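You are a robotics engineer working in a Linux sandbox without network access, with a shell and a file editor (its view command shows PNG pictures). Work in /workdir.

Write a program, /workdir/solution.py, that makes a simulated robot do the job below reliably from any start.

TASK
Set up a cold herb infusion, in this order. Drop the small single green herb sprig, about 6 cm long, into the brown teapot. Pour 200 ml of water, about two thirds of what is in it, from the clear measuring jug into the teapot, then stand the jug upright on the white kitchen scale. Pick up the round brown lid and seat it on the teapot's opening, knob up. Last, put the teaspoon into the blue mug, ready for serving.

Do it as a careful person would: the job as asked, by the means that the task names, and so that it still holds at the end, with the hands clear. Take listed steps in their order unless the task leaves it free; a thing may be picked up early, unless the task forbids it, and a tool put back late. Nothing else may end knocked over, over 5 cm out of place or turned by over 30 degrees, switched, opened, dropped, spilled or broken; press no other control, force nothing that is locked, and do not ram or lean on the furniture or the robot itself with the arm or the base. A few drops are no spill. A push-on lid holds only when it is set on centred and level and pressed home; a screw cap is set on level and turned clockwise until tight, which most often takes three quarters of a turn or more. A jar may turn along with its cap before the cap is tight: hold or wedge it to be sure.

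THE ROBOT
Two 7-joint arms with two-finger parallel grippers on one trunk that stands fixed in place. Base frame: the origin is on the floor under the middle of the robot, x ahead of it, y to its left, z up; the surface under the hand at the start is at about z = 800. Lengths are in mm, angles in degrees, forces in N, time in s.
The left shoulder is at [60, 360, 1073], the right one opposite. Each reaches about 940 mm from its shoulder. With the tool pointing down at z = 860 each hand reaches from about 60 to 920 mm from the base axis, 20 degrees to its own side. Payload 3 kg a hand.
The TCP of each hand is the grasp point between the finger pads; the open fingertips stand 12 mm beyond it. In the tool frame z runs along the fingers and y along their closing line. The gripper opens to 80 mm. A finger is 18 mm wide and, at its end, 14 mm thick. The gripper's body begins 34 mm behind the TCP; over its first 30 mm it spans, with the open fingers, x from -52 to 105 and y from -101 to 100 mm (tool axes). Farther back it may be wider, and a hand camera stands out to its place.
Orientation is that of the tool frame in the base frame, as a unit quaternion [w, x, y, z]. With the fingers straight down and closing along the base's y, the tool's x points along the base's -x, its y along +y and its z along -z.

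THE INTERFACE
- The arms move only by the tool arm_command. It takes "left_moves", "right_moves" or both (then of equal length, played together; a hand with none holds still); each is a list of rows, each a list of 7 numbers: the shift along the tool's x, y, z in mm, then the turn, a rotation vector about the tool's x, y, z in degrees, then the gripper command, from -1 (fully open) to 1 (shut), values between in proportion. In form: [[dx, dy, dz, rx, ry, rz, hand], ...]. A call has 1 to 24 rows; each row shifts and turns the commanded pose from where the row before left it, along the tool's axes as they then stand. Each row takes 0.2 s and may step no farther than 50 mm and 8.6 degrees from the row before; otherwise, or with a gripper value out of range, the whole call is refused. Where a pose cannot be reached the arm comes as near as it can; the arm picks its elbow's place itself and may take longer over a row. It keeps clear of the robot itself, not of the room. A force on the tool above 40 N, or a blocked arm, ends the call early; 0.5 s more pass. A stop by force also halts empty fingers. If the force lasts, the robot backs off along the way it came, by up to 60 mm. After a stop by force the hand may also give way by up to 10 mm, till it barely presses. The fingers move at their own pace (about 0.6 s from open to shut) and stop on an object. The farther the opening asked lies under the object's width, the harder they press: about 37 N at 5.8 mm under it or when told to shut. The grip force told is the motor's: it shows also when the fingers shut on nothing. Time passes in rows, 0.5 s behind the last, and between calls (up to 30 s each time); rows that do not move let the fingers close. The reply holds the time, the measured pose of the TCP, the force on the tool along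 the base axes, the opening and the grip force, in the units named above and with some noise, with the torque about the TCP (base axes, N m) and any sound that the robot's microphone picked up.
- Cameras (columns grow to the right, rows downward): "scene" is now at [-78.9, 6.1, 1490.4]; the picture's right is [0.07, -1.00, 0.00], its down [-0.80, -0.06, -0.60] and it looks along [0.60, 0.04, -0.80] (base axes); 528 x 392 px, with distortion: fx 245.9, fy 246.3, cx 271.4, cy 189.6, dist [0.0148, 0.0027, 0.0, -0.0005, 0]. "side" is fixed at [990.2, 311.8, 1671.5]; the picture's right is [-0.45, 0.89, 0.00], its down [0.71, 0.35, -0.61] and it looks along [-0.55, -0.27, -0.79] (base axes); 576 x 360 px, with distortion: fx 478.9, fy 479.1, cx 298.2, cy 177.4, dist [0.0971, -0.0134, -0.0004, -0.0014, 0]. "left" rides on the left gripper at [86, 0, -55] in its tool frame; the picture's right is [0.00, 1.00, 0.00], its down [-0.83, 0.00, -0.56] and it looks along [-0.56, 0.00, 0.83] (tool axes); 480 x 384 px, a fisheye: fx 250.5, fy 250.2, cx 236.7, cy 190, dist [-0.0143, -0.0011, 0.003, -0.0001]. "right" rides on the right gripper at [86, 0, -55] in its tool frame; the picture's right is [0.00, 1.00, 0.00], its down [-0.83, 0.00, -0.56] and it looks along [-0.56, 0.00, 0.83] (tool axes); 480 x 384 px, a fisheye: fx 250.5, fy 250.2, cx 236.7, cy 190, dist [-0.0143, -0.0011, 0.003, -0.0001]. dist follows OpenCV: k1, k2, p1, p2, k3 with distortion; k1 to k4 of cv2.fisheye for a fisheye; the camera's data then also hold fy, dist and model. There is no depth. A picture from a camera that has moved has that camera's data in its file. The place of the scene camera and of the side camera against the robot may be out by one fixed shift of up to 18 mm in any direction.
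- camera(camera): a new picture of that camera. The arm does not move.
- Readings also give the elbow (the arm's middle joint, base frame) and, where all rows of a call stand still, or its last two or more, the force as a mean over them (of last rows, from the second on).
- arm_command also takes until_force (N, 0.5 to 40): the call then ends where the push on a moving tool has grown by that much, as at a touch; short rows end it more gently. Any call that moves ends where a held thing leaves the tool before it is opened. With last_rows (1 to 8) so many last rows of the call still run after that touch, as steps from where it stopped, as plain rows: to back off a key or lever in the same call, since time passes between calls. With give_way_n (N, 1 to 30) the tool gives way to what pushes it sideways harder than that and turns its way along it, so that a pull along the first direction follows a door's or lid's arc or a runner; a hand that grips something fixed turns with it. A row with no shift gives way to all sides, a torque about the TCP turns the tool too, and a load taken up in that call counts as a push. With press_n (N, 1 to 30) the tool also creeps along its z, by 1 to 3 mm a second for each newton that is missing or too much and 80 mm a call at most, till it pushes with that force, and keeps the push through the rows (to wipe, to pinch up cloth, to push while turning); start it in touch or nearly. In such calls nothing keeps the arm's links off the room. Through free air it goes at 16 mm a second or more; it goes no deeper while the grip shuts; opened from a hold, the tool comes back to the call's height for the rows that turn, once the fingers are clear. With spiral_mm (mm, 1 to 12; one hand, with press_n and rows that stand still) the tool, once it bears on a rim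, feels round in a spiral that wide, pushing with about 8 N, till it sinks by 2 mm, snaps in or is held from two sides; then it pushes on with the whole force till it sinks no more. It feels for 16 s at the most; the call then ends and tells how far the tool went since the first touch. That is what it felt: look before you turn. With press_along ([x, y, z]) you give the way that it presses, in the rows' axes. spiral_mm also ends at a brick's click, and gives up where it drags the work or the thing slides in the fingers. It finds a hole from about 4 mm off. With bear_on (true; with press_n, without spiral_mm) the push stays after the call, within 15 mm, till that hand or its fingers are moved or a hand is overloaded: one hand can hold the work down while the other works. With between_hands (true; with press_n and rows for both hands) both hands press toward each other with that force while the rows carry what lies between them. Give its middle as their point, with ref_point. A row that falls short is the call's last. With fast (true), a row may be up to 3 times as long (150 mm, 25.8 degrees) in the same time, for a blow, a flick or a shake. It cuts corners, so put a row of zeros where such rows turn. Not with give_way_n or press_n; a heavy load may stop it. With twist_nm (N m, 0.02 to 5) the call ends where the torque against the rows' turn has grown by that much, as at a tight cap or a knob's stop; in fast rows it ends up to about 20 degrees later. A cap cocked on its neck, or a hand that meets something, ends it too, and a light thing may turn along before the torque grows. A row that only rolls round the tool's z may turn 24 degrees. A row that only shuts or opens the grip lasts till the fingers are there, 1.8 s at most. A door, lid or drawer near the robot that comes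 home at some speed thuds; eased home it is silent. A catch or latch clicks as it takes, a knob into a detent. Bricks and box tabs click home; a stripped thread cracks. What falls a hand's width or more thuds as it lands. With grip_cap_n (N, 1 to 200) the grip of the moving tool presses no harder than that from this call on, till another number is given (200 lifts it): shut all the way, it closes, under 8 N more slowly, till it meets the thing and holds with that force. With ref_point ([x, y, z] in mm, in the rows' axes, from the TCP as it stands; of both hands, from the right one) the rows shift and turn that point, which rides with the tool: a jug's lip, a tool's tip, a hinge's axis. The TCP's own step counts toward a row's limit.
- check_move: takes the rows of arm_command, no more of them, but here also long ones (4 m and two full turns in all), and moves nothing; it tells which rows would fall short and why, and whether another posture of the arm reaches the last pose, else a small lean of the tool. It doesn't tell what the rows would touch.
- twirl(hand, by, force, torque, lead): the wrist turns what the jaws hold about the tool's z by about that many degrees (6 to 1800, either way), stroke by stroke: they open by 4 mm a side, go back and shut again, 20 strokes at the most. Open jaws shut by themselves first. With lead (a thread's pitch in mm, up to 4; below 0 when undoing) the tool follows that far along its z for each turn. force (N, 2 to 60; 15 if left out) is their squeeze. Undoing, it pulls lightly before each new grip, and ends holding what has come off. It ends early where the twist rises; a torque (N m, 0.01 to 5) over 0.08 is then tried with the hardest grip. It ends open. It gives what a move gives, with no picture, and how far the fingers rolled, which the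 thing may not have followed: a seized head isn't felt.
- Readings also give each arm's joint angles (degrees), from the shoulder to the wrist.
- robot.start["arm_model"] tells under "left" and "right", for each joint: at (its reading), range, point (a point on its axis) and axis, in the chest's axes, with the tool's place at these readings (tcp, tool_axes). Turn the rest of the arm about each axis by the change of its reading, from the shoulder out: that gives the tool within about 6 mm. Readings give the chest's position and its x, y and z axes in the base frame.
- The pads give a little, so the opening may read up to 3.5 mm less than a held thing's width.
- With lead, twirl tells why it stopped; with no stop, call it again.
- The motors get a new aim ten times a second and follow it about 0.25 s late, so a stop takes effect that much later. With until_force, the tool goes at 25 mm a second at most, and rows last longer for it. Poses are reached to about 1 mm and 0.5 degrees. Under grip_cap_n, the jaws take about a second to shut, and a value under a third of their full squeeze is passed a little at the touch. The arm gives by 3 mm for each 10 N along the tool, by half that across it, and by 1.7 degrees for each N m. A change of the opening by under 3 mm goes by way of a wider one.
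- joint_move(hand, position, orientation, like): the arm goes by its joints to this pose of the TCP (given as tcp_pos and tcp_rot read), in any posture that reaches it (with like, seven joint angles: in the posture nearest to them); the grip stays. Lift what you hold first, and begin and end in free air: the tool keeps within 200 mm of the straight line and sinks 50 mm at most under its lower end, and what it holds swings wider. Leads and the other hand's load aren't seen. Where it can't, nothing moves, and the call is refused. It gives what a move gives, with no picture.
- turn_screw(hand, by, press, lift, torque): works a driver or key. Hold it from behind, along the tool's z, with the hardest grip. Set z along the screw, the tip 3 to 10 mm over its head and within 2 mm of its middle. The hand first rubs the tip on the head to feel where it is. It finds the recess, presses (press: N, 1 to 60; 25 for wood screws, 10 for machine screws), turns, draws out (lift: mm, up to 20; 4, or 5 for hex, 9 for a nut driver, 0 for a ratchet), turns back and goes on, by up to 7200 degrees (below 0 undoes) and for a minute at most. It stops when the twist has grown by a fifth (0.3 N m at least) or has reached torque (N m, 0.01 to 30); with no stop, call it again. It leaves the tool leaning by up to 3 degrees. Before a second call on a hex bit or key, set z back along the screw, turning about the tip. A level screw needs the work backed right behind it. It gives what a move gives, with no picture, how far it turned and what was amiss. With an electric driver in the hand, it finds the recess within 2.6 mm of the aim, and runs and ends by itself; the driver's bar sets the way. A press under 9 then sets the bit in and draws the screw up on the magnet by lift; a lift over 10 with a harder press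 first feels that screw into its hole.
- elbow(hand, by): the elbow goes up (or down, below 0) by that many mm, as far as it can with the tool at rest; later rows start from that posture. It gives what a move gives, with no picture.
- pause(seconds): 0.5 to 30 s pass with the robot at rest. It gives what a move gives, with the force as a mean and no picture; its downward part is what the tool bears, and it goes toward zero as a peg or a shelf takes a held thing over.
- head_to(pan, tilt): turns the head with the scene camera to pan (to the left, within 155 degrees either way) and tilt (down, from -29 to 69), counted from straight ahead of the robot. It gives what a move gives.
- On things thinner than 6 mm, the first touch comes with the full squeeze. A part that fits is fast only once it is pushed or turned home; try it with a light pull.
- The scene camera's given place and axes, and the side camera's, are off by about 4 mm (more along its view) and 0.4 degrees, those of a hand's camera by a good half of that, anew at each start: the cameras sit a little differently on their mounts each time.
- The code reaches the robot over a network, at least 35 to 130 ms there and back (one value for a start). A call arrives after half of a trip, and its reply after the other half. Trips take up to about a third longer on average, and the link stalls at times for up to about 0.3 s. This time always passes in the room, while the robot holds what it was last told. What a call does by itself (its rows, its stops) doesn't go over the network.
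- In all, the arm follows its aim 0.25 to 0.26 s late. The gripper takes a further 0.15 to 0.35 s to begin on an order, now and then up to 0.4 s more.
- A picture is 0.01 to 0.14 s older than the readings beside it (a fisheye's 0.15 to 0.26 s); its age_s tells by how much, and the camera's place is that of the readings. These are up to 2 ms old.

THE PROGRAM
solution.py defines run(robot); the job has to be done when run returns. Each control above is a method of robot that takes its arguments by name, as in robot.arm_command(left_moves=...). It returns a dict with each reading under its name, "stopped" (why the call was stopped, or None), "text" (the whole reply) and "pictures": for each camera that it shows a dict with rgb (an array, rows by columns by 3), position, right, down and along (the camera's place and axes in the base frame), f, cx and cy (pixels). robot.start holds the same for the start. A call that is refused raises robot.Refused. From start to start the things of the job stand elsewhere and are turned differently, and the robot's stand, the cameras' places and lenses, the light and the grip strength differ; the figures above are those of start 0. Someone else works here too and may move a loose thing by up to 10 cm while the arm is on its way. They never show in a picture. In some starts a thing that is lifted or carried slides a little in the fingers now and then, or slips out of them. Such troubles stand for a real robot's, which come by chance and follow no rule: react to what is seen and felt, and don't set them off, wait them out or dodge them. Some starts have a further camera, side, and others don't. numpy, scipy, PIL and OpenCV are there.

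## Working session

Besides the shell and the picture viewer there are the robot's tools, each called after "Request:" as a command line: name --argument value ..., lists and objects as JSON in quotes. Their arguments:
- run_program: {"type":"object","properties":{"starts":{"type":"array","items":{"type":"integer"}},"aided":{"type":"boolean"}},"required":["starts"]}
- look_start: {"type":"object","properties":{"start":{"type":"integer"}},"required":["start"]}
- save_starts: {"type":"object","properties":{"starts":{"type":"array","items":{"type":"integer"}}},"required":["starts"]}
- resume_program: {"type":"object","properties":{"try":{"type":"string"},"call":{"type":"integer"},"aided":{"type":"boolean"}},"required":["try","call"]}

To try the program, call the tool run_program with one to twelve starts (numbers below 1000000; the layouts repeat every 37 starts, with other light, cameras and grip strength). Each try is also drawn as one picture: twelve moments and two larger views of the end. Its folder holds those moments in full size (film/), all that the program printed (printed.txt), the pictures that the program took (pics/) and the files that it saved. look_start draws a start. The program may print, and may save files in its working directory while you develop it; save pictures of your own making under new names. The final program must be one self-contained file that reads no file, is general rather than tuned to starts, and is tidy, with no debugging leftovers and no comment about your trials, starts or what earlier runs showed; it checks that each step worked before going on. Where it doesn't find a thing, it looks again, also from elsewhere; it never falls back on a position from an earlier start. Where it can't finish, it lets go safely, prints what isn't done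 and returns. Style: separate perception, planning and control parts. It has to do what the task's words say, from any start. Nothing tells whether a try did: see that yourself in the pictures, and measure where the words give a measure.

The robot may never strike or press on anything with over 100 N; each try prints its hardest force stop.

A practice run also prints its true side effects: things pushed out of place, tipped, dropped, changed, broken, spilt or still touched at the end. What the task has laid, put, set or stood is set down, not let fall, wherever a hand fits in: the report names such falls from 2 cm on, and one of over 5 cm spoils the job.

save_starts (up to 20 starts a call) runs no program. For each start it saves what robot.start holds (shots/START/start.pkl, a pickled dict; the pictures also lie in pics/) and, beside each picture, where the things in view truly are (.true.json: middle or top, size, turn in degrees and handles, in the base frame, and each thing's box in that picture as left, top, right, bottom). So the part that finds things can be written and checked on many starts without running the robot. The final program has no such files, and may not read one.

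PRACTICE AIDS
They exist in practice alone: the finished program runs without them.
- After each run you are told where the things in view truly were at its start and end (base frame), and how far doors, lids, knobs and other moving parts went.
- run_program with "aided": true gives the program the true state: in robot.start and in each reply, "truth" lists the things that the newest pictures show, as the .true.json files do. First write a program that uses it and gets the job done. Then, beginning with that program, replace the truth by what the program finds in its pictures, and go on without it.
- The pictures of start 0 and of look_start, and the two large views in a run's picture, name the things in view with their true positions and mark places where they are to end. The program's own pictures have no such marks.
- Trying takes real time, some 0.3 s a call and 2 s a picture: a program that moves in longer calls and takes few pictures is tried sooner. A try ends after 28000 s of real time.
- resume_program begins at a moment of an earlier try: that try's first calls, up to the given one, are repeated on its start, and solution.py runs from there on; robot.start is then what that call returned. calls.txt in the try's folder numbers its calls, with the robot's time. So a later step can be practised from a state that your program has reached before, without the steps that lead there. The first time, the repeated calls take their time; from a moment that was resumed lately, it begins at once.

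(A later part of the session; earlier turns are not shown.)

```bash
cd /workdir/dev; sed -n 330,600p src/c_planning.py
```

```text
    costs = obstacles.edge_risk(paths[:, 1]) + np.abs(paths[:, 1, 1] - arm.aim[1]) / 1000
    return paths[np.argmin(np.where(free, costs, np.inf)), 1:]       # the first goes straight up


def free_spots(obstacles, spots, bonus=0.0):
    """The spots, put on the table and sorted by how much bare and free room is round them."""
    spots = spots * (1, 1, 0) + TABLE_Z * Z
    room, bare = obstacles.distance(spots + 5 * Z), obstacles.clutter.bare_radius(spots)
    appeal = np.minimum(room, 150) + 3 * np.minimum(bare, 70) + bonus
    usable = (room > JUG_FOOT + 8) & (spots[:, 0] > obstacles.clutter.table_edge + 80)
    return spots[usable][np.argsort(-appeal[usable])]


def spots_aside(arm, obstacles, thing, keep_away=False):
    """Free spots on the arm's side of the table, best near the thing or best well away from it."""
    edge, side = obstacles.clutter.table_edge, np.sign(arm.home[1])
    spots = grid_points(edge + np.arange(100, 301, 25), side * np.arange(-75, 451, 25), (TABLE_Z,))
    apart = np.linalg.norm(spots - thing.point((0, 0, 0)), axis=1)
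    bonus = 3 * np.minimum(apart, 200) * keep_away - 0.15 * apart - 100 * obstacles.edge_risk(spots)
    return free_spots(obstacles, spots, bonus)


def plan_rest(arm, obstacles, hold, taker, grip):
    """Pose that sets the held thing down on a free part of the table, where the taker has room for its grip."""
    paths, regrasps = [], []
    for spot, yaw in product(spots_aside(taker, obstacles, Thing(*arm.aim[:2]))[:32], range(0, 360, 30)):
        rest = held_pose(spot, turn(Z, yaw), hold, arm.aim[3])
        paths.append([arm.aim, at_height(rest, arm.aim[2]), rest])
        regrasps.append([taker.home, *way_in(grip(Thing(*spot[:2], yaw), yaw - 180))])
    if not paths:
        return None
    rests, holds = np.array(paths)[:, -1], [hold] * len(paths)
    rating = Rating(*np.minimum(rate_with_load(arm, paths, obstacles, 44, holds, foot_points(arm.load.name), slice(3)),
                                rate(taker, regrasps, obstacles, 44)))
    merits = merit(rating, 50) + np.minimum(rating.margin, 12) / 12 - 0.7 * obstacles.edge_risk(rests)
    return best_of(rests, merits, rating)


# ---- The jug -------------------------------------------------------------------------
# The left hand pinches the jug's wall, far above the water. To lift the jug and pour, the right hand also
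# clamps the top of the handle from the side; either grip can bear the jug alone. One hand by itself lifts
# the jug no higher than its way needs.
# A stance is a vector of 5: the middle of the jug's foot, its yaw, which is not wrapped, and its tilt.

CARRY_Z = TABLE_Z + POT_HEIGHT + 35     # height of the jug's foot on its way to the teapot
WRIST_ROOM = 120.0
LIFTS = (12.0, 32.0, 55.0, CARRY_Z - TABLE_Z)
FLOW = -heading(-14.0)                  # in the jug's axes; off the spout by enough to lift the camera clear
TILT_AXIS = np.cross(Z, FLOW)
LIP_BEHIND = 10.0                       # the lip stays this far behind the middle of the mouth,
POUR_TILTS = (0.0, 20.0, 40.0, 55.0, 65.0, 76.0)
LIP_ABOVE = (177.0, 132.0, 78.0, 42.0, 29.0, 22.0)          # and this high over it at those tilts

# What stays in a tipped jug depends only on the tilt. With 200 of its 300 ml gone, the jug weighs 260 g.
FINAL_TILT, FINAL_WEIGHT, GRAMS_PER_DEGREE, WEIGHT_TOLERANCE = 73.9, 260, 13.0, 15


def standing(jug):
    return np.array([jug.x, jug.y, jug.z, jug.yaw, 0.0])


def raised(stance, z):
    return np.r_[stance[:2], z, stance[3:]]


def with_room(obstacles, stances):
    """Those of the stances at which the standing jug touches nothing."""
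    return [stance for stance in stances if obstacles.distance(Thing(*stance[[0, 1, 3, 2]]).point(JUG_BODY)).min() > 8]


def on_scale(scale, yaw):
    return np.r_[scale.point(PAN_MIDDLE), yaw, 0.0]


def pouring(pot, yaw, tilt):
    """The jug tipped by tilt with its lip over the teapot's mouth."""
    lip = pot.point((0, 0, POT_HEIGHT + np.interp(tilt, POUR_TILTS, LIP_ABOVE)))
    return np.r_[lip - turn(Z, yaw) @ (LIP_BEHIND * FLOW + turn(TILT_AXIS, tilt) @ JUG_LIP), yaw, tilt]


def short_of_pouring(pot, yaw):
    """Here the left camera sees the teapot's mouth past the jug's glass."""
    offset = 65 * heading(POUR_PINCH.spin) + 2.2 * POUR_PINCH.place * (1, 1, 0)
    return np.r_[np.array([pot.x, pot.y, CARRY_Z]) + turn(Z, yaw) @ offset, yaw, 0.0]


def pouring_way(start, pot, yaw):
    return np.array([start, raised(start, CARRY_Z), short_of_pouring(pot, yaw),
                     *(pouring(pot, yaw, tilt) for tilt in POUR_TILTS)])


class JugHold(namedtuple("JugHold", "place axes spin opening entry")):
    """A hold of the jug, with the hand's spin at a yaw of 0, and the opening and the distance with which the
    fingers slide in."""

    def poses(self, stances):
        """The tool's poses for stances (..., 5)."""
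        flat = np.reshape(stances, (-1, 5))
        tilts, which = np.unique(flat[:, 4], return_inverse=True)
        poses = np.array([held_pose(0, turn(TILT_AXIS, tilt), self, self.spin) for tilt in tilts])[which]
        poses[:, :3] = flat[:, :3] + Rotation.from_euler("z", flat[:, 3:4], degrees=True).apply(poses[:, :3])
        poses[:, 3] += flat[:, 3]
        return poses.reshape(*np.shape(stances)[:-1], 7)

    def approach(self, stance):
        """The way to the standing jug: down at a distance from the other arm's wrist, and in along the fingers."""
        grasp = self.poses(stance)
        away = backed_off(grasp, WRIST_ROOM)
        return [at_height(away, TRAVEL_Z + 90), at_height(away, TRAVEL_Z), backed_off(grasp, self.entry), grasp]

    def as_taken(self, pose, stance):
        """The hold that a hand at this pose really has of the standing jug."""
        back = turn(Z, -stance[3])
        return self._replace(place=back @ (pose[:3] - stance[:3]), axes=back @ tool_axes(pose))


def wall_pinch(azimuth, spin):
    """A pinch of the wall at an azimuth from the handle; the spin is square to that."""
    axes = turn(heading(azimuth + 90), JUG_WALL_SLOPE) @ turn(Z, spin) @ DOWN
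    return JugHold(55.6 * heading(azimuth) + 114 * Z, axes, spin, 34.0, 55.0)


POUR_PINCH = wall_pinch(-80, 10)
HANDLE_CLAMP = JugHold(np.array([72.0, -1.0, 134.5]), np.column_stack([heading(-14), Z, heading(-104)]),
                       spin=166, opening=26.0, entry=36.0)

Route = namedtuple("Route", "hold stances")         # how one hand takes the jug from the first stance to the last
Pour = namedtuple("Pour", "start yaw margin clearance")


def plan_pours(arms, obstacles, starts, pot):
    """The ways in which both hands can pour from any of the stances, the best first."""
    options = list(product(starts, np.arange(-152, -119, 8)))
    if not options:
        return []
    ways = np.array([pouring_way(start, pot, yaw) for start, yaw in options])
    ratings = []
    for arm, hold in zip(arms, (POUR_PINCH, HANDLE_CLAMP)):
        paths = np.concatenate([[hold.approach(start)[:-1] for start, _ in options], hold.poses(ways)], 1)
        ratings.append(rate_with_load(arm, paths, obstacles, hold.opening, [hold] * len(paths), JUG_BODY,
                                      slice(4, None)))
    margins, rooms = np.minimum(*ratings)
    # Two arms on one jug have to keep well away from their limits.
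    merits = sum(merit(rating, 22) for rating in ratings) + np.minimum(margins, 12) / 4
    return [Pour(*options[k], margins[k], rooms[k]) for k in np.argsort(-merits) if rooms[k] > 0]


def pouring_places(arms, obstacles, pot):
    """Free places for the jug, with its handle towards the robot, from which both hands can pour."""
    spots = free_spots(obstacles, grid_points(pot.x + np.arange(-220, -69, 30), pot.y + np.arange(155, 276, 30), (0,)))
    starts = with_room(obstacles, [np.r_[spot, yaw, 0.0] for spot in spots[:20] for yaw in (-182, -172, -162)])
    return list({tuple(pour.start): pour.start for pour in plan_pours(arms, obstacles, starts, pot)}.values())


def one_hand_ways(start, goal, lift):
    """The stances of the upright jug from start to goal, if it turns on the way and if it turns at the end."""
    first, last = (raised(stance, max(start[2], goal[2]) + lift) for stance in (start, goal))
    return [np.vstack([start, np.linspace(first, between, 4), np.linspace(between, last, 4)[1:], goal])
            for between in (last, np.r_[last[:3], first[3:]])]


def best_route(arm, obstacles, options):
    """The best route for options (hold, start, goal, penalty). A higher one has to be much freer to be better."""
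    best, best_merit = None, -np.inf
    for rank, lift in enumerate(LIFTS):
        if not options or best_merit > 2 - 0.5 * rank:
            break
        routes, penalties = zip(*[(Route(hold, stances), penalty + abs(goal[3] - start[3]) / 2500)
                                  for hold, start, goal, penalty in options
                                  for stances in one_hand_ways(start, goal, lift)])
        paths = [np.vstack([[arm.aim] * 3 if arm.load else hold.approach(stances[0])[:-1], hold.poses(stances)])
                 for hold, stances in routes]
        rating = rate_with_load(arm, paths, obstacles, POUR_PINCH.opening, [hold for hold, _ in routes], JUG_BODY,
                                slice(4, -1))
        merits = merit(rating, 36) - penalties - 0.5 * rank
        k = best_of(range(len(routes)), merits, rating)
        if k is not None and merits[k] > best_merit:
            best, best_merit = routes[k], merits[k]
    return best


def plan_jug_shift(arm, obstacles, jug, goals):
    """A pinch and a route to one of the goals, which come in the order of preference."""
    holds = [wall_pinch(azimuth, azimuth + side) for azimuth in (-110, -80, -50, 50, 80, 110) for side in (90, -90)]
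    return best_route(arm, obstacles, [
        (hold, standing(jug._replace(yaw=spin - hold.spin)), np.r_[goal[:3], end - hold.spin, 0.0], 0.04 * rank)
        for (rank, goal), hold in product(enumerate(goals[:5]), holds)
        for spin in spins_like(jug.yaw + hold.spin) for end in spins_like(goal[3] + hold.spin)
        if abs(end - spin) < 270])


def plan_jug_stand(arm, obstacles, hold, start, scale):
    """A route that stands the held jug on the scale, best with its handle off the display."""
    return best_route(arm, obstacles, [(hold, start, on_scale(scale, yaw), 0.1 * (abs(wrap(yaw - scale.yaw)) > 135))
                                       for yaw in start[3] + np.arange(-120, 121, 20)])


# ---- The spoon -----------------------------------------------------------------------

SPOON_OPENING = 26.0
SPOON_WAIST = -18.0     # here the handle arches high enough off the table for a firm grip


def spoon_grip(spoon, spin, pitch=30, along=SPOON_WAIST):
    """Tool pose with the fingertips astride the spoon, along mm from its middle. With a positive pitch
    the fingers point towards the bowl."""
    gap = np.clip(np.interp(along - 5, *SPOON_PROFILE[:, ::2].T) - 4, -1, TIP_GAP)
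    return low_grip(spoon.point((along, 0, 0)), -pitch * np.sign(heading(spin) @ heading(spoon.yaw)), spin, gap)


def handle_hangs(obstacles, spoon):
    """Whether so much of the handle is past the table's edge that it hangs down."""
    return spoon.point((-35, 0, 0))[0] < obstacles.clutter.table_edge - 5


def plan_spoon_grasp(arms, obstacles, spoon):
    """A slanted grasp of the handle, from which the spoon can be stood in the mug."""
    if handle_hangs(obstacles, spoon):
        return None
    slants = ((14, 180), (22, 180), (30, 180), (36, 180), (14, 0), (20, 0))
    options = [(spoon_grip(spoon, spin, pitch), abs(pitch - 30) / 50)
               for pitch, facing in slants for spin in spins_like(spoon.yaw + facing)]
    return best_grasp(arms, obstacles, options, SPOON_OPENING, good_clearance=18)


def plan_spoon_shift(arms, obstacles, spoon, opening=38):
    """Any grasp that lifts the spoon out of a tight place. Past the table's edge the fingers reach further down."""
    places = {SPOON_WAIST: 0.0, -35: 0.15, -55: 0.4, 0: 0.3, SPOON_BOWL: 0.4}   # with how much less sure they hold
    options = []
    for along, pitch, skew in product(places, range(-45, 46, 15), range(-30, 31, 15)):
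        for spin in spins_like(spoon.yaw + skew, 180):
            pose, penalty = spoon_grip(spoon, spin, pitch, along), places[along] + (skew / 35) ** 2 + (pitch / 100) ** 2
            if along != SPOON_BOWL and handle_hangs(obstacles, spoon):
                if pose[0] + (finger_points(opening) @ tool_axes(pose)[0]).max() < obstacles.clutter.table_edge - 6:
                    pose = shifted(pose, -14 * Z)
                else:
                    pose, penalty = shifted(pose, -2 * Z), penalty + 0.6
            options.append((pose, penalty))
    return best_grasp(arms, obstacles, options, opening, good_clearance=16)


def spoon_path(mug, azimuth, lean, hold, near_spin):
    """Tool poses that bring the spoon's tip down over the middle of the mug's mouth and slide it to the floor,
    with the handle leaning towards azimuth."""
    axes = turn(Z, azimuth + 180) @ turn(Y, 90 - lean)
    aside = (MUG_HEIGHT / 2 * np.tan(np.radians(lean)) - 2) * heading(azimuth)
    tips = mug.point(grid_points((0,), (0,), (MUG_HEIGHT + 55, MUG_HEIGHT + 12, MUG_FLOOR + 4)))
    tips[-1] -= aside
    return [held_pose(tip - SPOON_TIP * axes[:, 0], axes, hold, near_spin) for tip in tips]


def plan_spoon_stand(arm, obstacles, mug, hold):
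    """The best of the paths that lower the held spoon into the mug."""
    paths, penalties = [], []
    for azimuth, lean in product(range(0, 360, 15), (15, 22)):
        for spin in spins_like(spoon_path(mug, azimuth, lean, hold, 0)[0][3]):
            paths.append(spoon_path(mug, azimuth, lean, hold, spin))
            over_handle = abs(wrap(azimuth - mug.yaw)) < 40
            penalties.append(abs(spin - arm.aim[3]) / 2500 + (22 - lean) / 60 + 0.3 * over_handle)
    margin, clearance = rate(arm, paths, obstacles, SPOON_OPENING)
    # The fingers reach into the mug, but the rest of the hand has to stay clear of it.
    over_mug = Obstacles({"mug": mug}, obstacles.clutter).clearance(np.array(paths), HAND_BODY)
    rating = Rating(margin, np.minimum(clearance, 2 * over_mug))
    return best_of(paths, merit(rating, 24) - penalties, rating)
```

Request:
run_program --starts '[4,34]' --aided true

```text
start 4: the program ran to its end; ended at 780 s after 453 calls; force stops 0; side effects: none; picture: runs/043_start4/film.png
truly, at the start (base frame, mm): marjoram sprig middle [451.0, 88.0, 806.0], turned 53.0 degrees; teapot middle [646.0, -50.0, 859.0], turned 0.0 degrees; measuring jug middle [633.0, 141.0, 872.0], turned 67.0 degrees; kitchen scale pan top [528.0, 350.0, 818.0], turned -90.0 degrees; teapot lid middle [432.0, -60.0, 820.0], turned 33.0 degrees; teaspoon middle [419.0, -220.0, 807.0], turned 73.0 degrees; mug middle [628.0, -293.0, 847.0], turned -46.0 degrees; lemon sign middle [794.0, 210.0, 928.0], turned -84.0 degrees; bottle cap middle [707.0, 355.0, 913.0], turned 3.0 degrees; bottle cap middle [753.0, 299.0, 913.0], turned 162.0 degrees; rose sign middle [833.0, 122.0, 929.0], turned -90.0 degrees; bottle cap middle [747.0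, 341.0, 894.0], turned 108.0 degrees; dropper cap middle [705.0, 397.0, 875.0], turned -117.0 degrees; rose jar clasp middle [754.0, 112.0, 910.0], turned to 9.0 degrees (shut 184.0, open 9.0); dropper cap middle [745.0, 380.0, 875.0], turned 73.0 degrees; dropper cap middle [795.0, 298.0, 875.0], turned 160.0 degrees
truly, at the end (base frame, mm): marjoram sprig middle [654.0, -32.0, 812.0], turned 147.0 degrees; teapot middle [647.0, -48.0, 859.0], turned -3.0 degrees; measuring jug middle [633.0, 141.0, 872.0], turned 67.0 degrees; kitchen scale pan top [528.0, 350.0, 818.0], turned -90.0 degrees; teapot lid middle [653.0, -50.0, 929.0], turned 38.0 degrees; teaspoon middle [609.0, -268.0, 867.0], turned -62.0 degrees; mug middle [628.0, -293.0, 847.0], turned -46.0 degrees; bottle cap middle [707.0, 355.0, 913.0], turned 3.0 degrees; dropper cap middle [705.0, 397.0, 875.0], turned -117.0 degrees; dropper cap middle [733.0, 422.0, 875.0], turned -134.0 degrees; kitchen scale middle [510.0, 350.0, 809.0], turned -90.0 degrees; dropper cap middle [745.0, 380.0, 875.0], turned 73.0 degrees; flour scoop middle [560.0, -505.0, 821.0], turned 174.0 degrees; bottle cap middle [747.0, 341.0, 894.0], turned 108.0 degrees; kitchen scale tare button middle [424.0, 295.0, 819.0], slid to -0.0 (shut 0.0, open 2.0); bottle cap middle [753.0, 299.0, 913.0], turned 162.0 degrees
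truly, parts that move: rose jar clasp turns from 184 (shut) to 9 (open) degrees: 9 at the start, 9 to 9 on the way, 9 at the end; kitchen scale tare button slides from 0 (shut) to 2 (open) mm: -0 at the start, -0 to -0 on the way, -0 at the end; chamomile jar clasp turns from 184 (shut) to 9 (open) degrees: 9 at the start, 9 to 9 on the way, 9 at the end; lavender jar clasp turns from 184 (shut) to 9 (open) degrees: 9 at the start, 9 to 9 on the way, 9 at the end; bottle drawer slides from 0 (shut) to 310 (open) mm: 0 at the start, 0 to 0 on the way, 0 at the end; rose jar lid turns from 0 (shut) to 221 (open) degrees: 221 at the start, 221 to 221 on the way, 221 at the end; packing drawer slides from 0 (shut) to 310 (open) mm: 0 at the start, 0 to 0 on the way, 0 at the end
Setback: the sprig is no longer in the hand. | sprig DONE | SET lid [-108.0, -21.0, 79.0] | Setback: the lid is no longer in the hand. | lid DONE | SET spoon [16.0, -120.0, 29.0] | spoon DONE

start 34: the program ran to its end; ended at 982 s after 604 calls; force stops 0; side effects: none; picture: runs/043_start34/film.png
truly, at the start (base frame, mm): marjoram sprig middle [472.0, 259.0, 806.0], turned 155.0 degrees; teapot middle [696.0, 0.0, 859.0], turned 0.0 degrees; measuring jug middle [665.0, 193.0, 872.0], turned 38.0 degrees; kitchen scale pan top [578.0, 400.0, 818.0], turned -90.0 degrees; teapot lid middle [456.0, 167.0, 820.0], turned -85.0 degrees; teaspoon middle [475.0, -283.0, 807.0], turned 40.0 degrees; mug middle [680.0, -307.0, 847.0], turned -24.0 degrees; bottle cap middle [757.0, 405.0, 913.0], turned 3.0 degrees; lemon sign middle [844.0, 260.0, 928.0], turned -84.0 degrees; bottle cap middle [803.0, 349.0, 913.0], turned 162.0 degrees; kitchen scale tare button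 middle [474.0, 345.0, 819.0], slid to -0.0 (shut 0.0, open 2.0); rose jar clasp middle [804.0, 162.0, 910.0], turned to 9.0 degrees (shut 184.0, open 9.0); dropper cap middle [755.0, 447.0, 875.0], turned -117.0 degrees; kitchen scale middle [560.0, 400.0, 809.0], turned -90.0 degrees; bottle cap middle [797.0, 391.0, 894.0], turned 108.0 degrees; dropper cap middle [795.0, 430.0, 875.0], turned 73.0 degrees
truly, at the end (base frame, mm): marjoram sprig middle [579.0, 392.0, 824.0], turned -84.0 degrees; teapot middle [696.0, 0.0, 859.0], turned 0.0 degrees; measuring jug middle [665.0, 193.0, 872.0], turned 38.0 degrees; kitchen scale pan top [578.0, 400.0, 818.0], turned -90.0 degrees; teapot lid middle [701.0, -1.0, 929.0], turned -77.0 degrees; teaspoon middle [672.0, -287.0, 868.0], turned -138.0 degrees; mug middle [680.0, -307.0, 847.0], turned -24.0 degrees; kitchen scale tare button middle [474.0, 345.0, 819.0], slid to -0.0 (shut 0.0, open 2.0); kitchen scale middle [560.0, 400.0, 809.0], turned -90.0 degrees; bottle cap middle [757.0, 405.0, 913.0], turned 3.0 degrees; flour scoop middle [610.0, -455.0, 821.0], turned 174.0 degrees; dropper cap middle [755.0, 447.0, 875.0], turned -117.0 degrees; dropper cap middle [783.0, 473.0, 875.0], turned -134.0 degrees; dropper cap middle [795.0, 430.0, 875.0], turned 73.0 degrees; bottle cap middle [803.0, 349.0, 913.0], turned 162.0 degrees; bottle cap middle [797.0, 391.0, 894.0], turned 108.0 degrees
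truly, parts that move: kitchen scale tare button slides from 0 (shut) to 2 (open) mm: -0 at the start, -0 to -0 on the way, -0 at the end; rose jar clasp turns from 184 (shut) to 9 (open) degrees: 9 at the start, 9 to 9 on the way, 9 at the end; chamomile jar clasp turns from 184 (shut) to 9 (open) degrees: 9 at the start, 9 to 9 on the way, 9 at the end; rose jar lid turns from 0 (shut) to 221 (open) degrees: 221 at the start, 221 to 221 on the way, 221 at the end; bottle drawer slides from 0 (shut) to 310 (open) mm: 0 at the start, 0 to 0 on the way, 0 at the end; packing drawer slides from 0 (shut) to 310 (open) mm: 0 at the start, 0 to 0 on the way, 0 at the end
sprig no set-up | Setback: the sprig is no longer in the hand. | Setback: there is no room to grasp the sprig. | Setback: there is no room to grasp the sprig. | Setback: there is no room to grasp the sprig. | Setback: there is no room to grasp the sprig. | Setback: there is no room to grasp the sprig. | Setback: there is no room to grasp the sprig. | Setback: there is no room to grasp the sprig. | sprig FAILED GiveUp('8 attempts did not do it')  | Setback: the right arm stopped (stopped in row 9 (right hand): the force on the tool changed by as much as was asked; the commanded pose now lies on the row's line, as far along as the tool got). | lid DONE | SET spoon [15.0, -69.0, 8.0] | spoon DONE
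```

View /workdir/runs/043_start34/film.png

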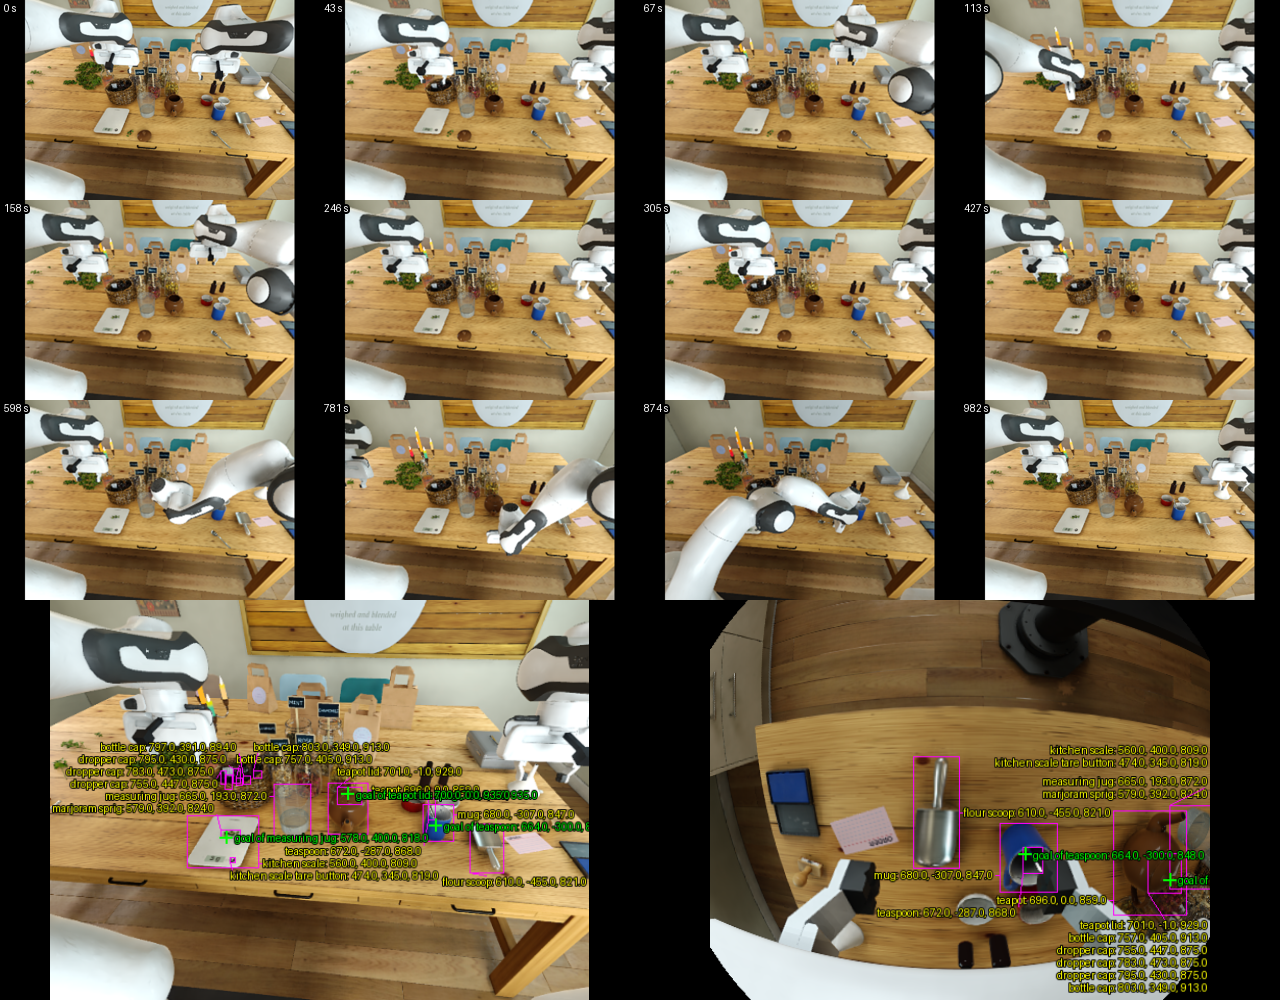

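```bash
cd /workdir; head -40 runs/043_start34/out.txt | cut -c1-170; echo ......; tail -42 runs/043_start34/out.txt | cut -c1-170; echo; echo =====; cat runs/043_start4/out.txt | cut -c1-150
```

```text
# best_grasp None
# best_grasp None
# best_grasp None
sprig no set-up
# best_grasp left [471. 262. 814. -38.   0.   0.   0.] m0.84 c7
# best_grasp left [471. 262. 814. -68.   0.   0.   0.] m1.39 c22
# best_grasp left [484. 257. 814. -53.   0.   0.   0.] m0.55 c10
# best_grasp left [471. 262. 814. -38.   0.   0.   0.] m0.84 c7
# best_grasp left [471. 262. 814. -68.   0.   0.   0.] m1.39 c22
# best_grasp left [484. 257. 814. -53.   0.   0.   0.] m0.55 c10
# best_grasp left [472. 261. 814. -36.   0.   0.   0.] m0.87 c7
# best_grasp left [472. 261. 814. -66.   0.   0.   0.] m1.41 c21
# best_grasp left [485. 256. 814. -51.   0.   0.   0.] m0.42 c8
# touch pick False 0.0
# touch pick False 0.0
# grasp sprig 27.1 29.2
  [68] stopped in row 16 (left hand): the held thing left the tool; the commanded pose is now the
Setback: the sprig is no longer in the hand.
# best_grasp None
# best_grasp None
# best_grasp None
# best_grasp None
# best_grasp None
# best_grasp None
# best_grasp None
# best_grasp None
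# best_grasp None
Setback: there is no room to grasp the sprig.
# best_grasp None
# best_grasp None
# best_grasp None
# best_grasp None
# best_grasp None
# best_grasp None
# best_grasp None
# best_grasp None
# best_grasp None
Setback: there is no room to grasp the sprig.
# best_grasp None
# best_grasp None
......
# best_grasp None
Setback: there is no room to grasp the sprig.
sprig FAILED GiveUp('8 attempts did not do it') 
# best_grasp right [552.   0. 838. 150.   0.  30.   0.] m0.44 c10
# best_grasp right [457. 172. 838. 150.   0.  30.   0.] m1.81 c52
# best_grasp right [457. 167. 838. 150.   0.  30.   0.] m1.86 c55
# touch pick False 0.0
# touch pick False 0.0
# grasp lid 19.0 29.2
Setback: the right arm stopped (stopped in row 9 (right hand): the force on the tool changed by as much as was asked; the commanded pose now lies on the row's line, as fa
# touch set_down True 8.7
# best_grasp left [462. 167. 838.   0.   0.   0.   0.] m1.88 c68
# best_grasp left [462. 167. 838.   0.   0.   0.   0.] m1.88 c68
# best_grasp left [462. 166. 838.   0.   0.   0.   0.] m1.88 c69
# touch pick False 0.0
# touch pick False 0.0
# grasp lid 18.7 28.9
# lid_slip [-1.3 -2.7  3. ]
# touch seat_lid True 7.6
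lid DONE
# best_grasp right [416. -72. 814.   8.   0.   0.   0.] m1.88 c98
# best_grasp right [ 458. -294.  814.   41.    0.    0.    0.] m1.77 c82
# best_grasp right [ 459. -296.  814.   41.    0.    0.    0.] m1.79 c78
# touch pick False 0.0
# touch pick False 0.0
# grasp spoon 6.4 28.8
# touch _place False 0.0
SET spoon [15.0, -69.0, 8.0]
# best_grasp left [ 397.  -73.  799. -172.    0.   15.   -0.] m1.65 c56
# best_grasp left [ 397.  -74.  799. -172.    0.   15.   -0.] m1.70 c56
# touch pick False 0.0
# touch pick False 0.0
# grasp spoon 7.5 28.8
# plan_rest [ 570. -138.  799.  -90.    0.   15.   -0.]
# touch set_down True 15.3
# best_grasp right [ 569. -123.  817.  -89.    0.   30.   -0.] m1.85 c55
# best_grasp right [ 570. -119.  817.  -88.    0.   30.    0.] m1.88 c50
# touch pick False 0.0
# touch pick False 0.0
# grasp spoon 6.0 28.6
# touch serve_spoon False 0.0
spoon DONE

=====
# best_grasp right [ 546. -101.  815. -105.    0.   45.    0.] m-0.35 c4
# best_grasp right [545. -99. 815.  60.   0. -30.   0.] m0.03 c7
# best_grasp right [ 545. -113.  815.   60.    0.  -30.    0.] m-0.17 c10
# best_grasp right [449.  87. 815.  27.   0. -30.   0.] m1.23 c10
# best_grasp right [450.  90. 815.  26.   0. -30.   0.] m1.22 c10
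# touch pick False 0.0
# touch pick True 0.2
# grasp sprig 26.2 35.9
  [45] heard: thud
  [45] stopped in row 5 (right hand): the held thing left the tool; the commanded pose is now the
Setback: the sprig is no longer in the hand.
# best_grasp left [499.  66. 814. -13.   0.   0.   0.] m1.47 c13
# best_grasp left [497.  65. 814.   2.   0. -15.  -0.] m0.52 c11
# best_grasp left [487.  72. 814.   2.   0.   0.   0.] m0.73 c11
# best_grasp left [499.  66. 814. -13.   0.   0.   0.] m1.47 c13
# best_grasp left [497.  65. 814.   2.   0. -15.  -0.] m0.52 c11
# best_grasp left [487.  72. 814.   2.   0.   0.   0.] m0.73 c11
# best_grasp left [497.  66. 814. -13.   0.   0.   0.] m1.59 c14
# best_grasp left [495.  66. 814.   2.   0. -15.  -0.] m0.65 c13
# best_grasp left [485.  72. 814.   2.   0.   0.   0.] m0.80 c12
# touch pick False 0.0
# touch pick False 0.0
# grasp sprig 26.6 36.4
  [95] heard: thud
sprig DONE
# best_grasp left [ 537.  -75.  838. -135.    0.   45.    0.] m0.44 c10
# best_grasp left [ 431.  -63.  838. -135.    0.   45.    0.] m1.83 c39
# best_grasp left [ 431.  -59.  838. -135.    0.   45.    0.] m1.88 c40
# touch pick False 0.0
# touch pick False 0.0
# grasp lid 19.1 35.4
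# touch _place False 0.0
SET lid [-108.0, -21.0, 79.0]
# best_grasp None
# best_grasp right [ 537.  -76.  838. -120.   -0.   45.    0.] m0.49 c10
# best_grasp right [ 538.  -75.  838. -120.   -0.   45.    0.] m0.46 c9
# touch pick False 0.0
# touch pick False 0.0
# grasp lid 18.9 35.8
  [192] stopped in row 8 (right hand): the held thing left the tool; the commanded pose is now the
Setback: the lid is no longer in the hand.
# best_grasp left [ 528.  -96.  838. -120.    0.    0.    0.] m-0.61 c1
# best_grasp left [ 526.  -99.  838. -120.   -0.   45.    0.] m1.40 c18
# best_grasp left [ 527.  -95.  838. -120.   -0.   45.    0.] m1.23 c15
# touch pick False 0.0
# touch pick False 0.0
# grasp lid 18.7 36.0
# plan_rest [ 468.  197.  838. -120.   -0.   45.    0.]
# touch set_down False 0.0
# best_grasp left [470. 199. 838.   0.   0.   0.   0.] m1.87 c25
# best_grasp left [470. 199. 838.   0.   0.   0.   0.] m1.87 c24
# touch pick False 0.0
# touch pick False 0.0
# grasp lid 18.5 35.9
# lid_slip [ 0.4  1.1 -0.3]
# touch seat_lid True 7.6
lid DONE
# best_grasp right [ 372. -129.  814.   29.    0.    0.    0.] m1.73 c98
# best_grasp right [ 415. -236.  814.   74.    0.    0.    0.] m1.68 c65
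# best_grasp right [ 413. -236.  814.   73.    0.    0.    0.] m1.70 c65
# touch pick False 0.0
# touch pick False 0.0
# grasp spoon 6.5 36.0
# touch _place False 0.0
SET spoon [16.0, -120.0, 29.0]
# best_grasp left [ 336. -145.  799. -150.    0.   15.    0.] m1.40 c55
# best_grasp left [ 335. -142.  799. -151.    0.   15.   -0.] m1.45 c54
# touch pick False 0.0
# touch pick False 0.0
# grasp spoon 8.1 36.4
# plan_rest [ 468. -226.  800. -240.    0.   15.   -0.]
# touch set_down True 14.5
# best_grasp right [ 483. -252.  817.  122.    0.   30.   -0.] m1.86 c51
# best_grasp right [ 481. -252.  817.  122.    0.   30.    0.] m1.90 c52
# touch pick False 0.0
# touch pick False 0.0
# grasp spoon 6.1 36.6
# touch serve_spoon False 0.0
spoon DONE
```

```bash
cd /workdir/dev; cat src/a_geometry.py
```

```text
"""Sets up a cold herb infusion: sprig, water, lid, spoon.

The file has four parts: geometry (poses and the shapes of the things), perception (finding the
things in the hand cameras' pictures), planning (grasps and paths that are in reach and clear) and
control (moving the arms and checking each step). Lengths are in mm, angles in degrees.
"""
from collections import namedtuple
from functools import lru_cache
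from itertools import product

import cv2
import numpy as np
from scipy import ndimage
from scipy.spatial.transform import Rotation

# ======================================================================================
# Geometry
# ======================================================================================

TABLE_Z = 800.0
Y, Z = np.eye(3)[1:]
DOWN = np.diag([-1.0, 1.0, -1.0])       # tool axes with the fingers pointing straight down
HAND_CAMERA = np.array([86.0, 0.0, -55.0])
FINGERTIP = 12.0

# Shapes of the things; heights count from the surface that they stand on.
POT_HEIGHT, POT_MOUTH = 119.0, 39.0
JUG_HEIGHT, JUG_RIM, JUG_FOOT, JUG_WALL_SLOPE = 145.0, 58.5, 48.0, 4.0
JUG_FULL_LEVEL, JUG_POURED_LEVEL = 43.0, 19.0
JUG_LIP = np.array([-72.0, 0.0, 142.0])  # jug axes: x towards the handle, z up
LID_RADIUS, LID_EDGE_HEIGHT, LID_HEIGHT = 42.5, 12.0, 40.0
LID_SEAT_HEIGHT = 109.5                  # of the lid's underside when it sits on the teapot
MUG_HEIGHT, MUG_RADIUS, MUG_FLOOR = 95.0, 39.0, 6.0
SCALE_HEIGHT = 18.0
PAN_MIDDLE, DISPLAY_MIDDLE = (22.0, 0.0, SCALE_HEIGHT), (-84.0, 0.0, SCALE_HEIGHT)
SPOON_TIP, SPOON_BOWL = 70.0, 46.0       # from the spoon's middle to either end, and to the bowl's middle
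# Along the spoon: distance from its middle, half width and height.
SPOON_PROFILE = np.array([(-68, 2.5, 2.5), (-62, 4.3, 2), (-50, 4, 2), (-30, 3.3, 5), (0, 2.2, 10), (20, 2, 13),
                          (25, 5, 12), (31, 10.5, 11), (40, 14, 10), (50, 14.3, 9), (60, 11.5, 8), (67, 6.5, 7),
                          (70, 1, 6.5)])

# Each thing as upright cylinders: offset along its yaw, offset across, radius, height and, for a part that
# overhangs, the height of its underside.
BULK = {
    "teapot": [(0, 0, 70, 85), (0, 0, 60, 108), (0, 0, 47, 119), (-78, 0, 18, 70, 30),
               (-100, 0, 14, 100, 45), (-119, 0, 11, 119, 85), (80, 0, 11, 102), (98, 0, 11, 102),
               (113, 0, 11, 92)],
    "jug": [(0, 0, 60, 145), (-58, 0, 15, 145), (70, 0, 13, 139), (88, 0, 14, 136)],
    "lid": [(0, 0, 43, 22), (0, 0, 11, 40)],
    "mug": [(0, 0, 39, 95), (48, 0, 10, 88), (66, 0, 11, 82)],
    "scale": [(a, b, 52, 19) for a in (-65, 0, 65) for b in (-40, 40)],
    "sprig": [(-15, 0, 16, 12), (15, 0, 16, 12)],
    "spoon": [(a, 0, 9, 14) for a in range(-64, 30, 15)] + [(38, 0, 16, 12), (55, 0, 16, 12)],
}


class Thing(namedtuple("Thing", "x y yaw z", defaults=(0.0, TABLE_Z))):
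    """Where a thing stands. The yaw points to the handle (teapot, jug, mug), to the bowl (spoon),
    along the stem (sprig) or away from the display (scale)."""

    def point(self, local):
        """Base-frame position of points given in the thing's own axes."""
        return np.asarray(local, float) @ turn(Z, self.yaw).T + [self.x, self.y, self.z]

    def distance_to(self, other):
        return float(np.hypot(self.x - other.x, self.y - other.y))


# How a hand holds a thing: the tool's place and axes in the thing's own axes.
Hold = namedtuple("Hold", "place axes")


def turn(axis, degrees):
    return Rotation.from_rotvec(np.radians(degrees) * np.asarray(axis, float)).as_matrix()


def heading(degrees):
    """Horizontal unit vector(s) at the given azimuth."""
    angle = np.radians(degrees)
    return np.stack([np.cos(angle), np.sin(angle), np.zeros_like(angle)], -1)


def grid_points(xs, ys, zs):
    return np.array(list(product(xs, ys, zs)), float)


def wrap(degrees):
    return (degrees + 180.0) % 360.0 - 180.0


# A pose is a vector of 7: the TCP's position, a spin about the vertical that is not wrapped (so that
# a path knows which way round the wrist goes) and a lean from straight down as a rotation vector.
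# Poses are interpolated linearly.

def make_pose(position, spin, axes=None):
    if axes is None:
        return np.array([*position, spin, 0.0, 0.0, 0.0])
    lean = Rotation.from_matrix(turn(Z, -spin) @ axes @ DOWN).as_rotvec(degrees=True)
    return np.array([*position, spin, *lean])


def tool_axes(poses):
    flat = np.reshape(poses, (-1, 7))
    rotation = (Rotation.from_euler("z", flat[:, 3:4], degrees=True)
                * Rotation.from_rotvec(flat[:, 4:], degrees=True))
    return (rotation.as_matrix() @ DOWN).reshape(*np.shape(poses)[:-1], 3, 3)


def spin_of(axes, near):
    """The spin, within half a turn of near, that leaves the least lean for these tool axes."""
    spin = np.degrees(np.arctan2(-axes[1, 0] - axes[0, 1], axes[1, 1] - axes[0, 0]))
    return near + wrap(spin - near)


def shifted(pose, shift):
    return pose + np.r_[shift, np.zeros(4)]


def at_height(pose, z):
    return shifted(pose, (z - pose[2]) * Z)


def backed_off(pose, distance):
    return shifted(pose, -distance * tool_axes(pose)[:, 2])


def subdivide(paths, step, turn_step):
    """Points along paths (..., keys, 7) at most step and turn_step apart, without the first key."""
    parts = []
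    for k in range(paths.shape[-2] - 1):
        start = paths[..., k:k + 1, :]
        change = paths[..., k + 1:k + 2, :] - start
        shift = np.linalg.norm(change[..., :3], axis=-1).max()
        swing = (np.abs(change[..., 3]) + np.linalg.norm(change[..., 4:], axis=-1)).max()
        count = int(max(1, np.ceil(shift / step), np.ceil(swing / turn_step)))
        parts.append(start + change * (np.arange(1, count + 1) / count)[:, None])
    return np.concatenate(parts, axis=-2)
```

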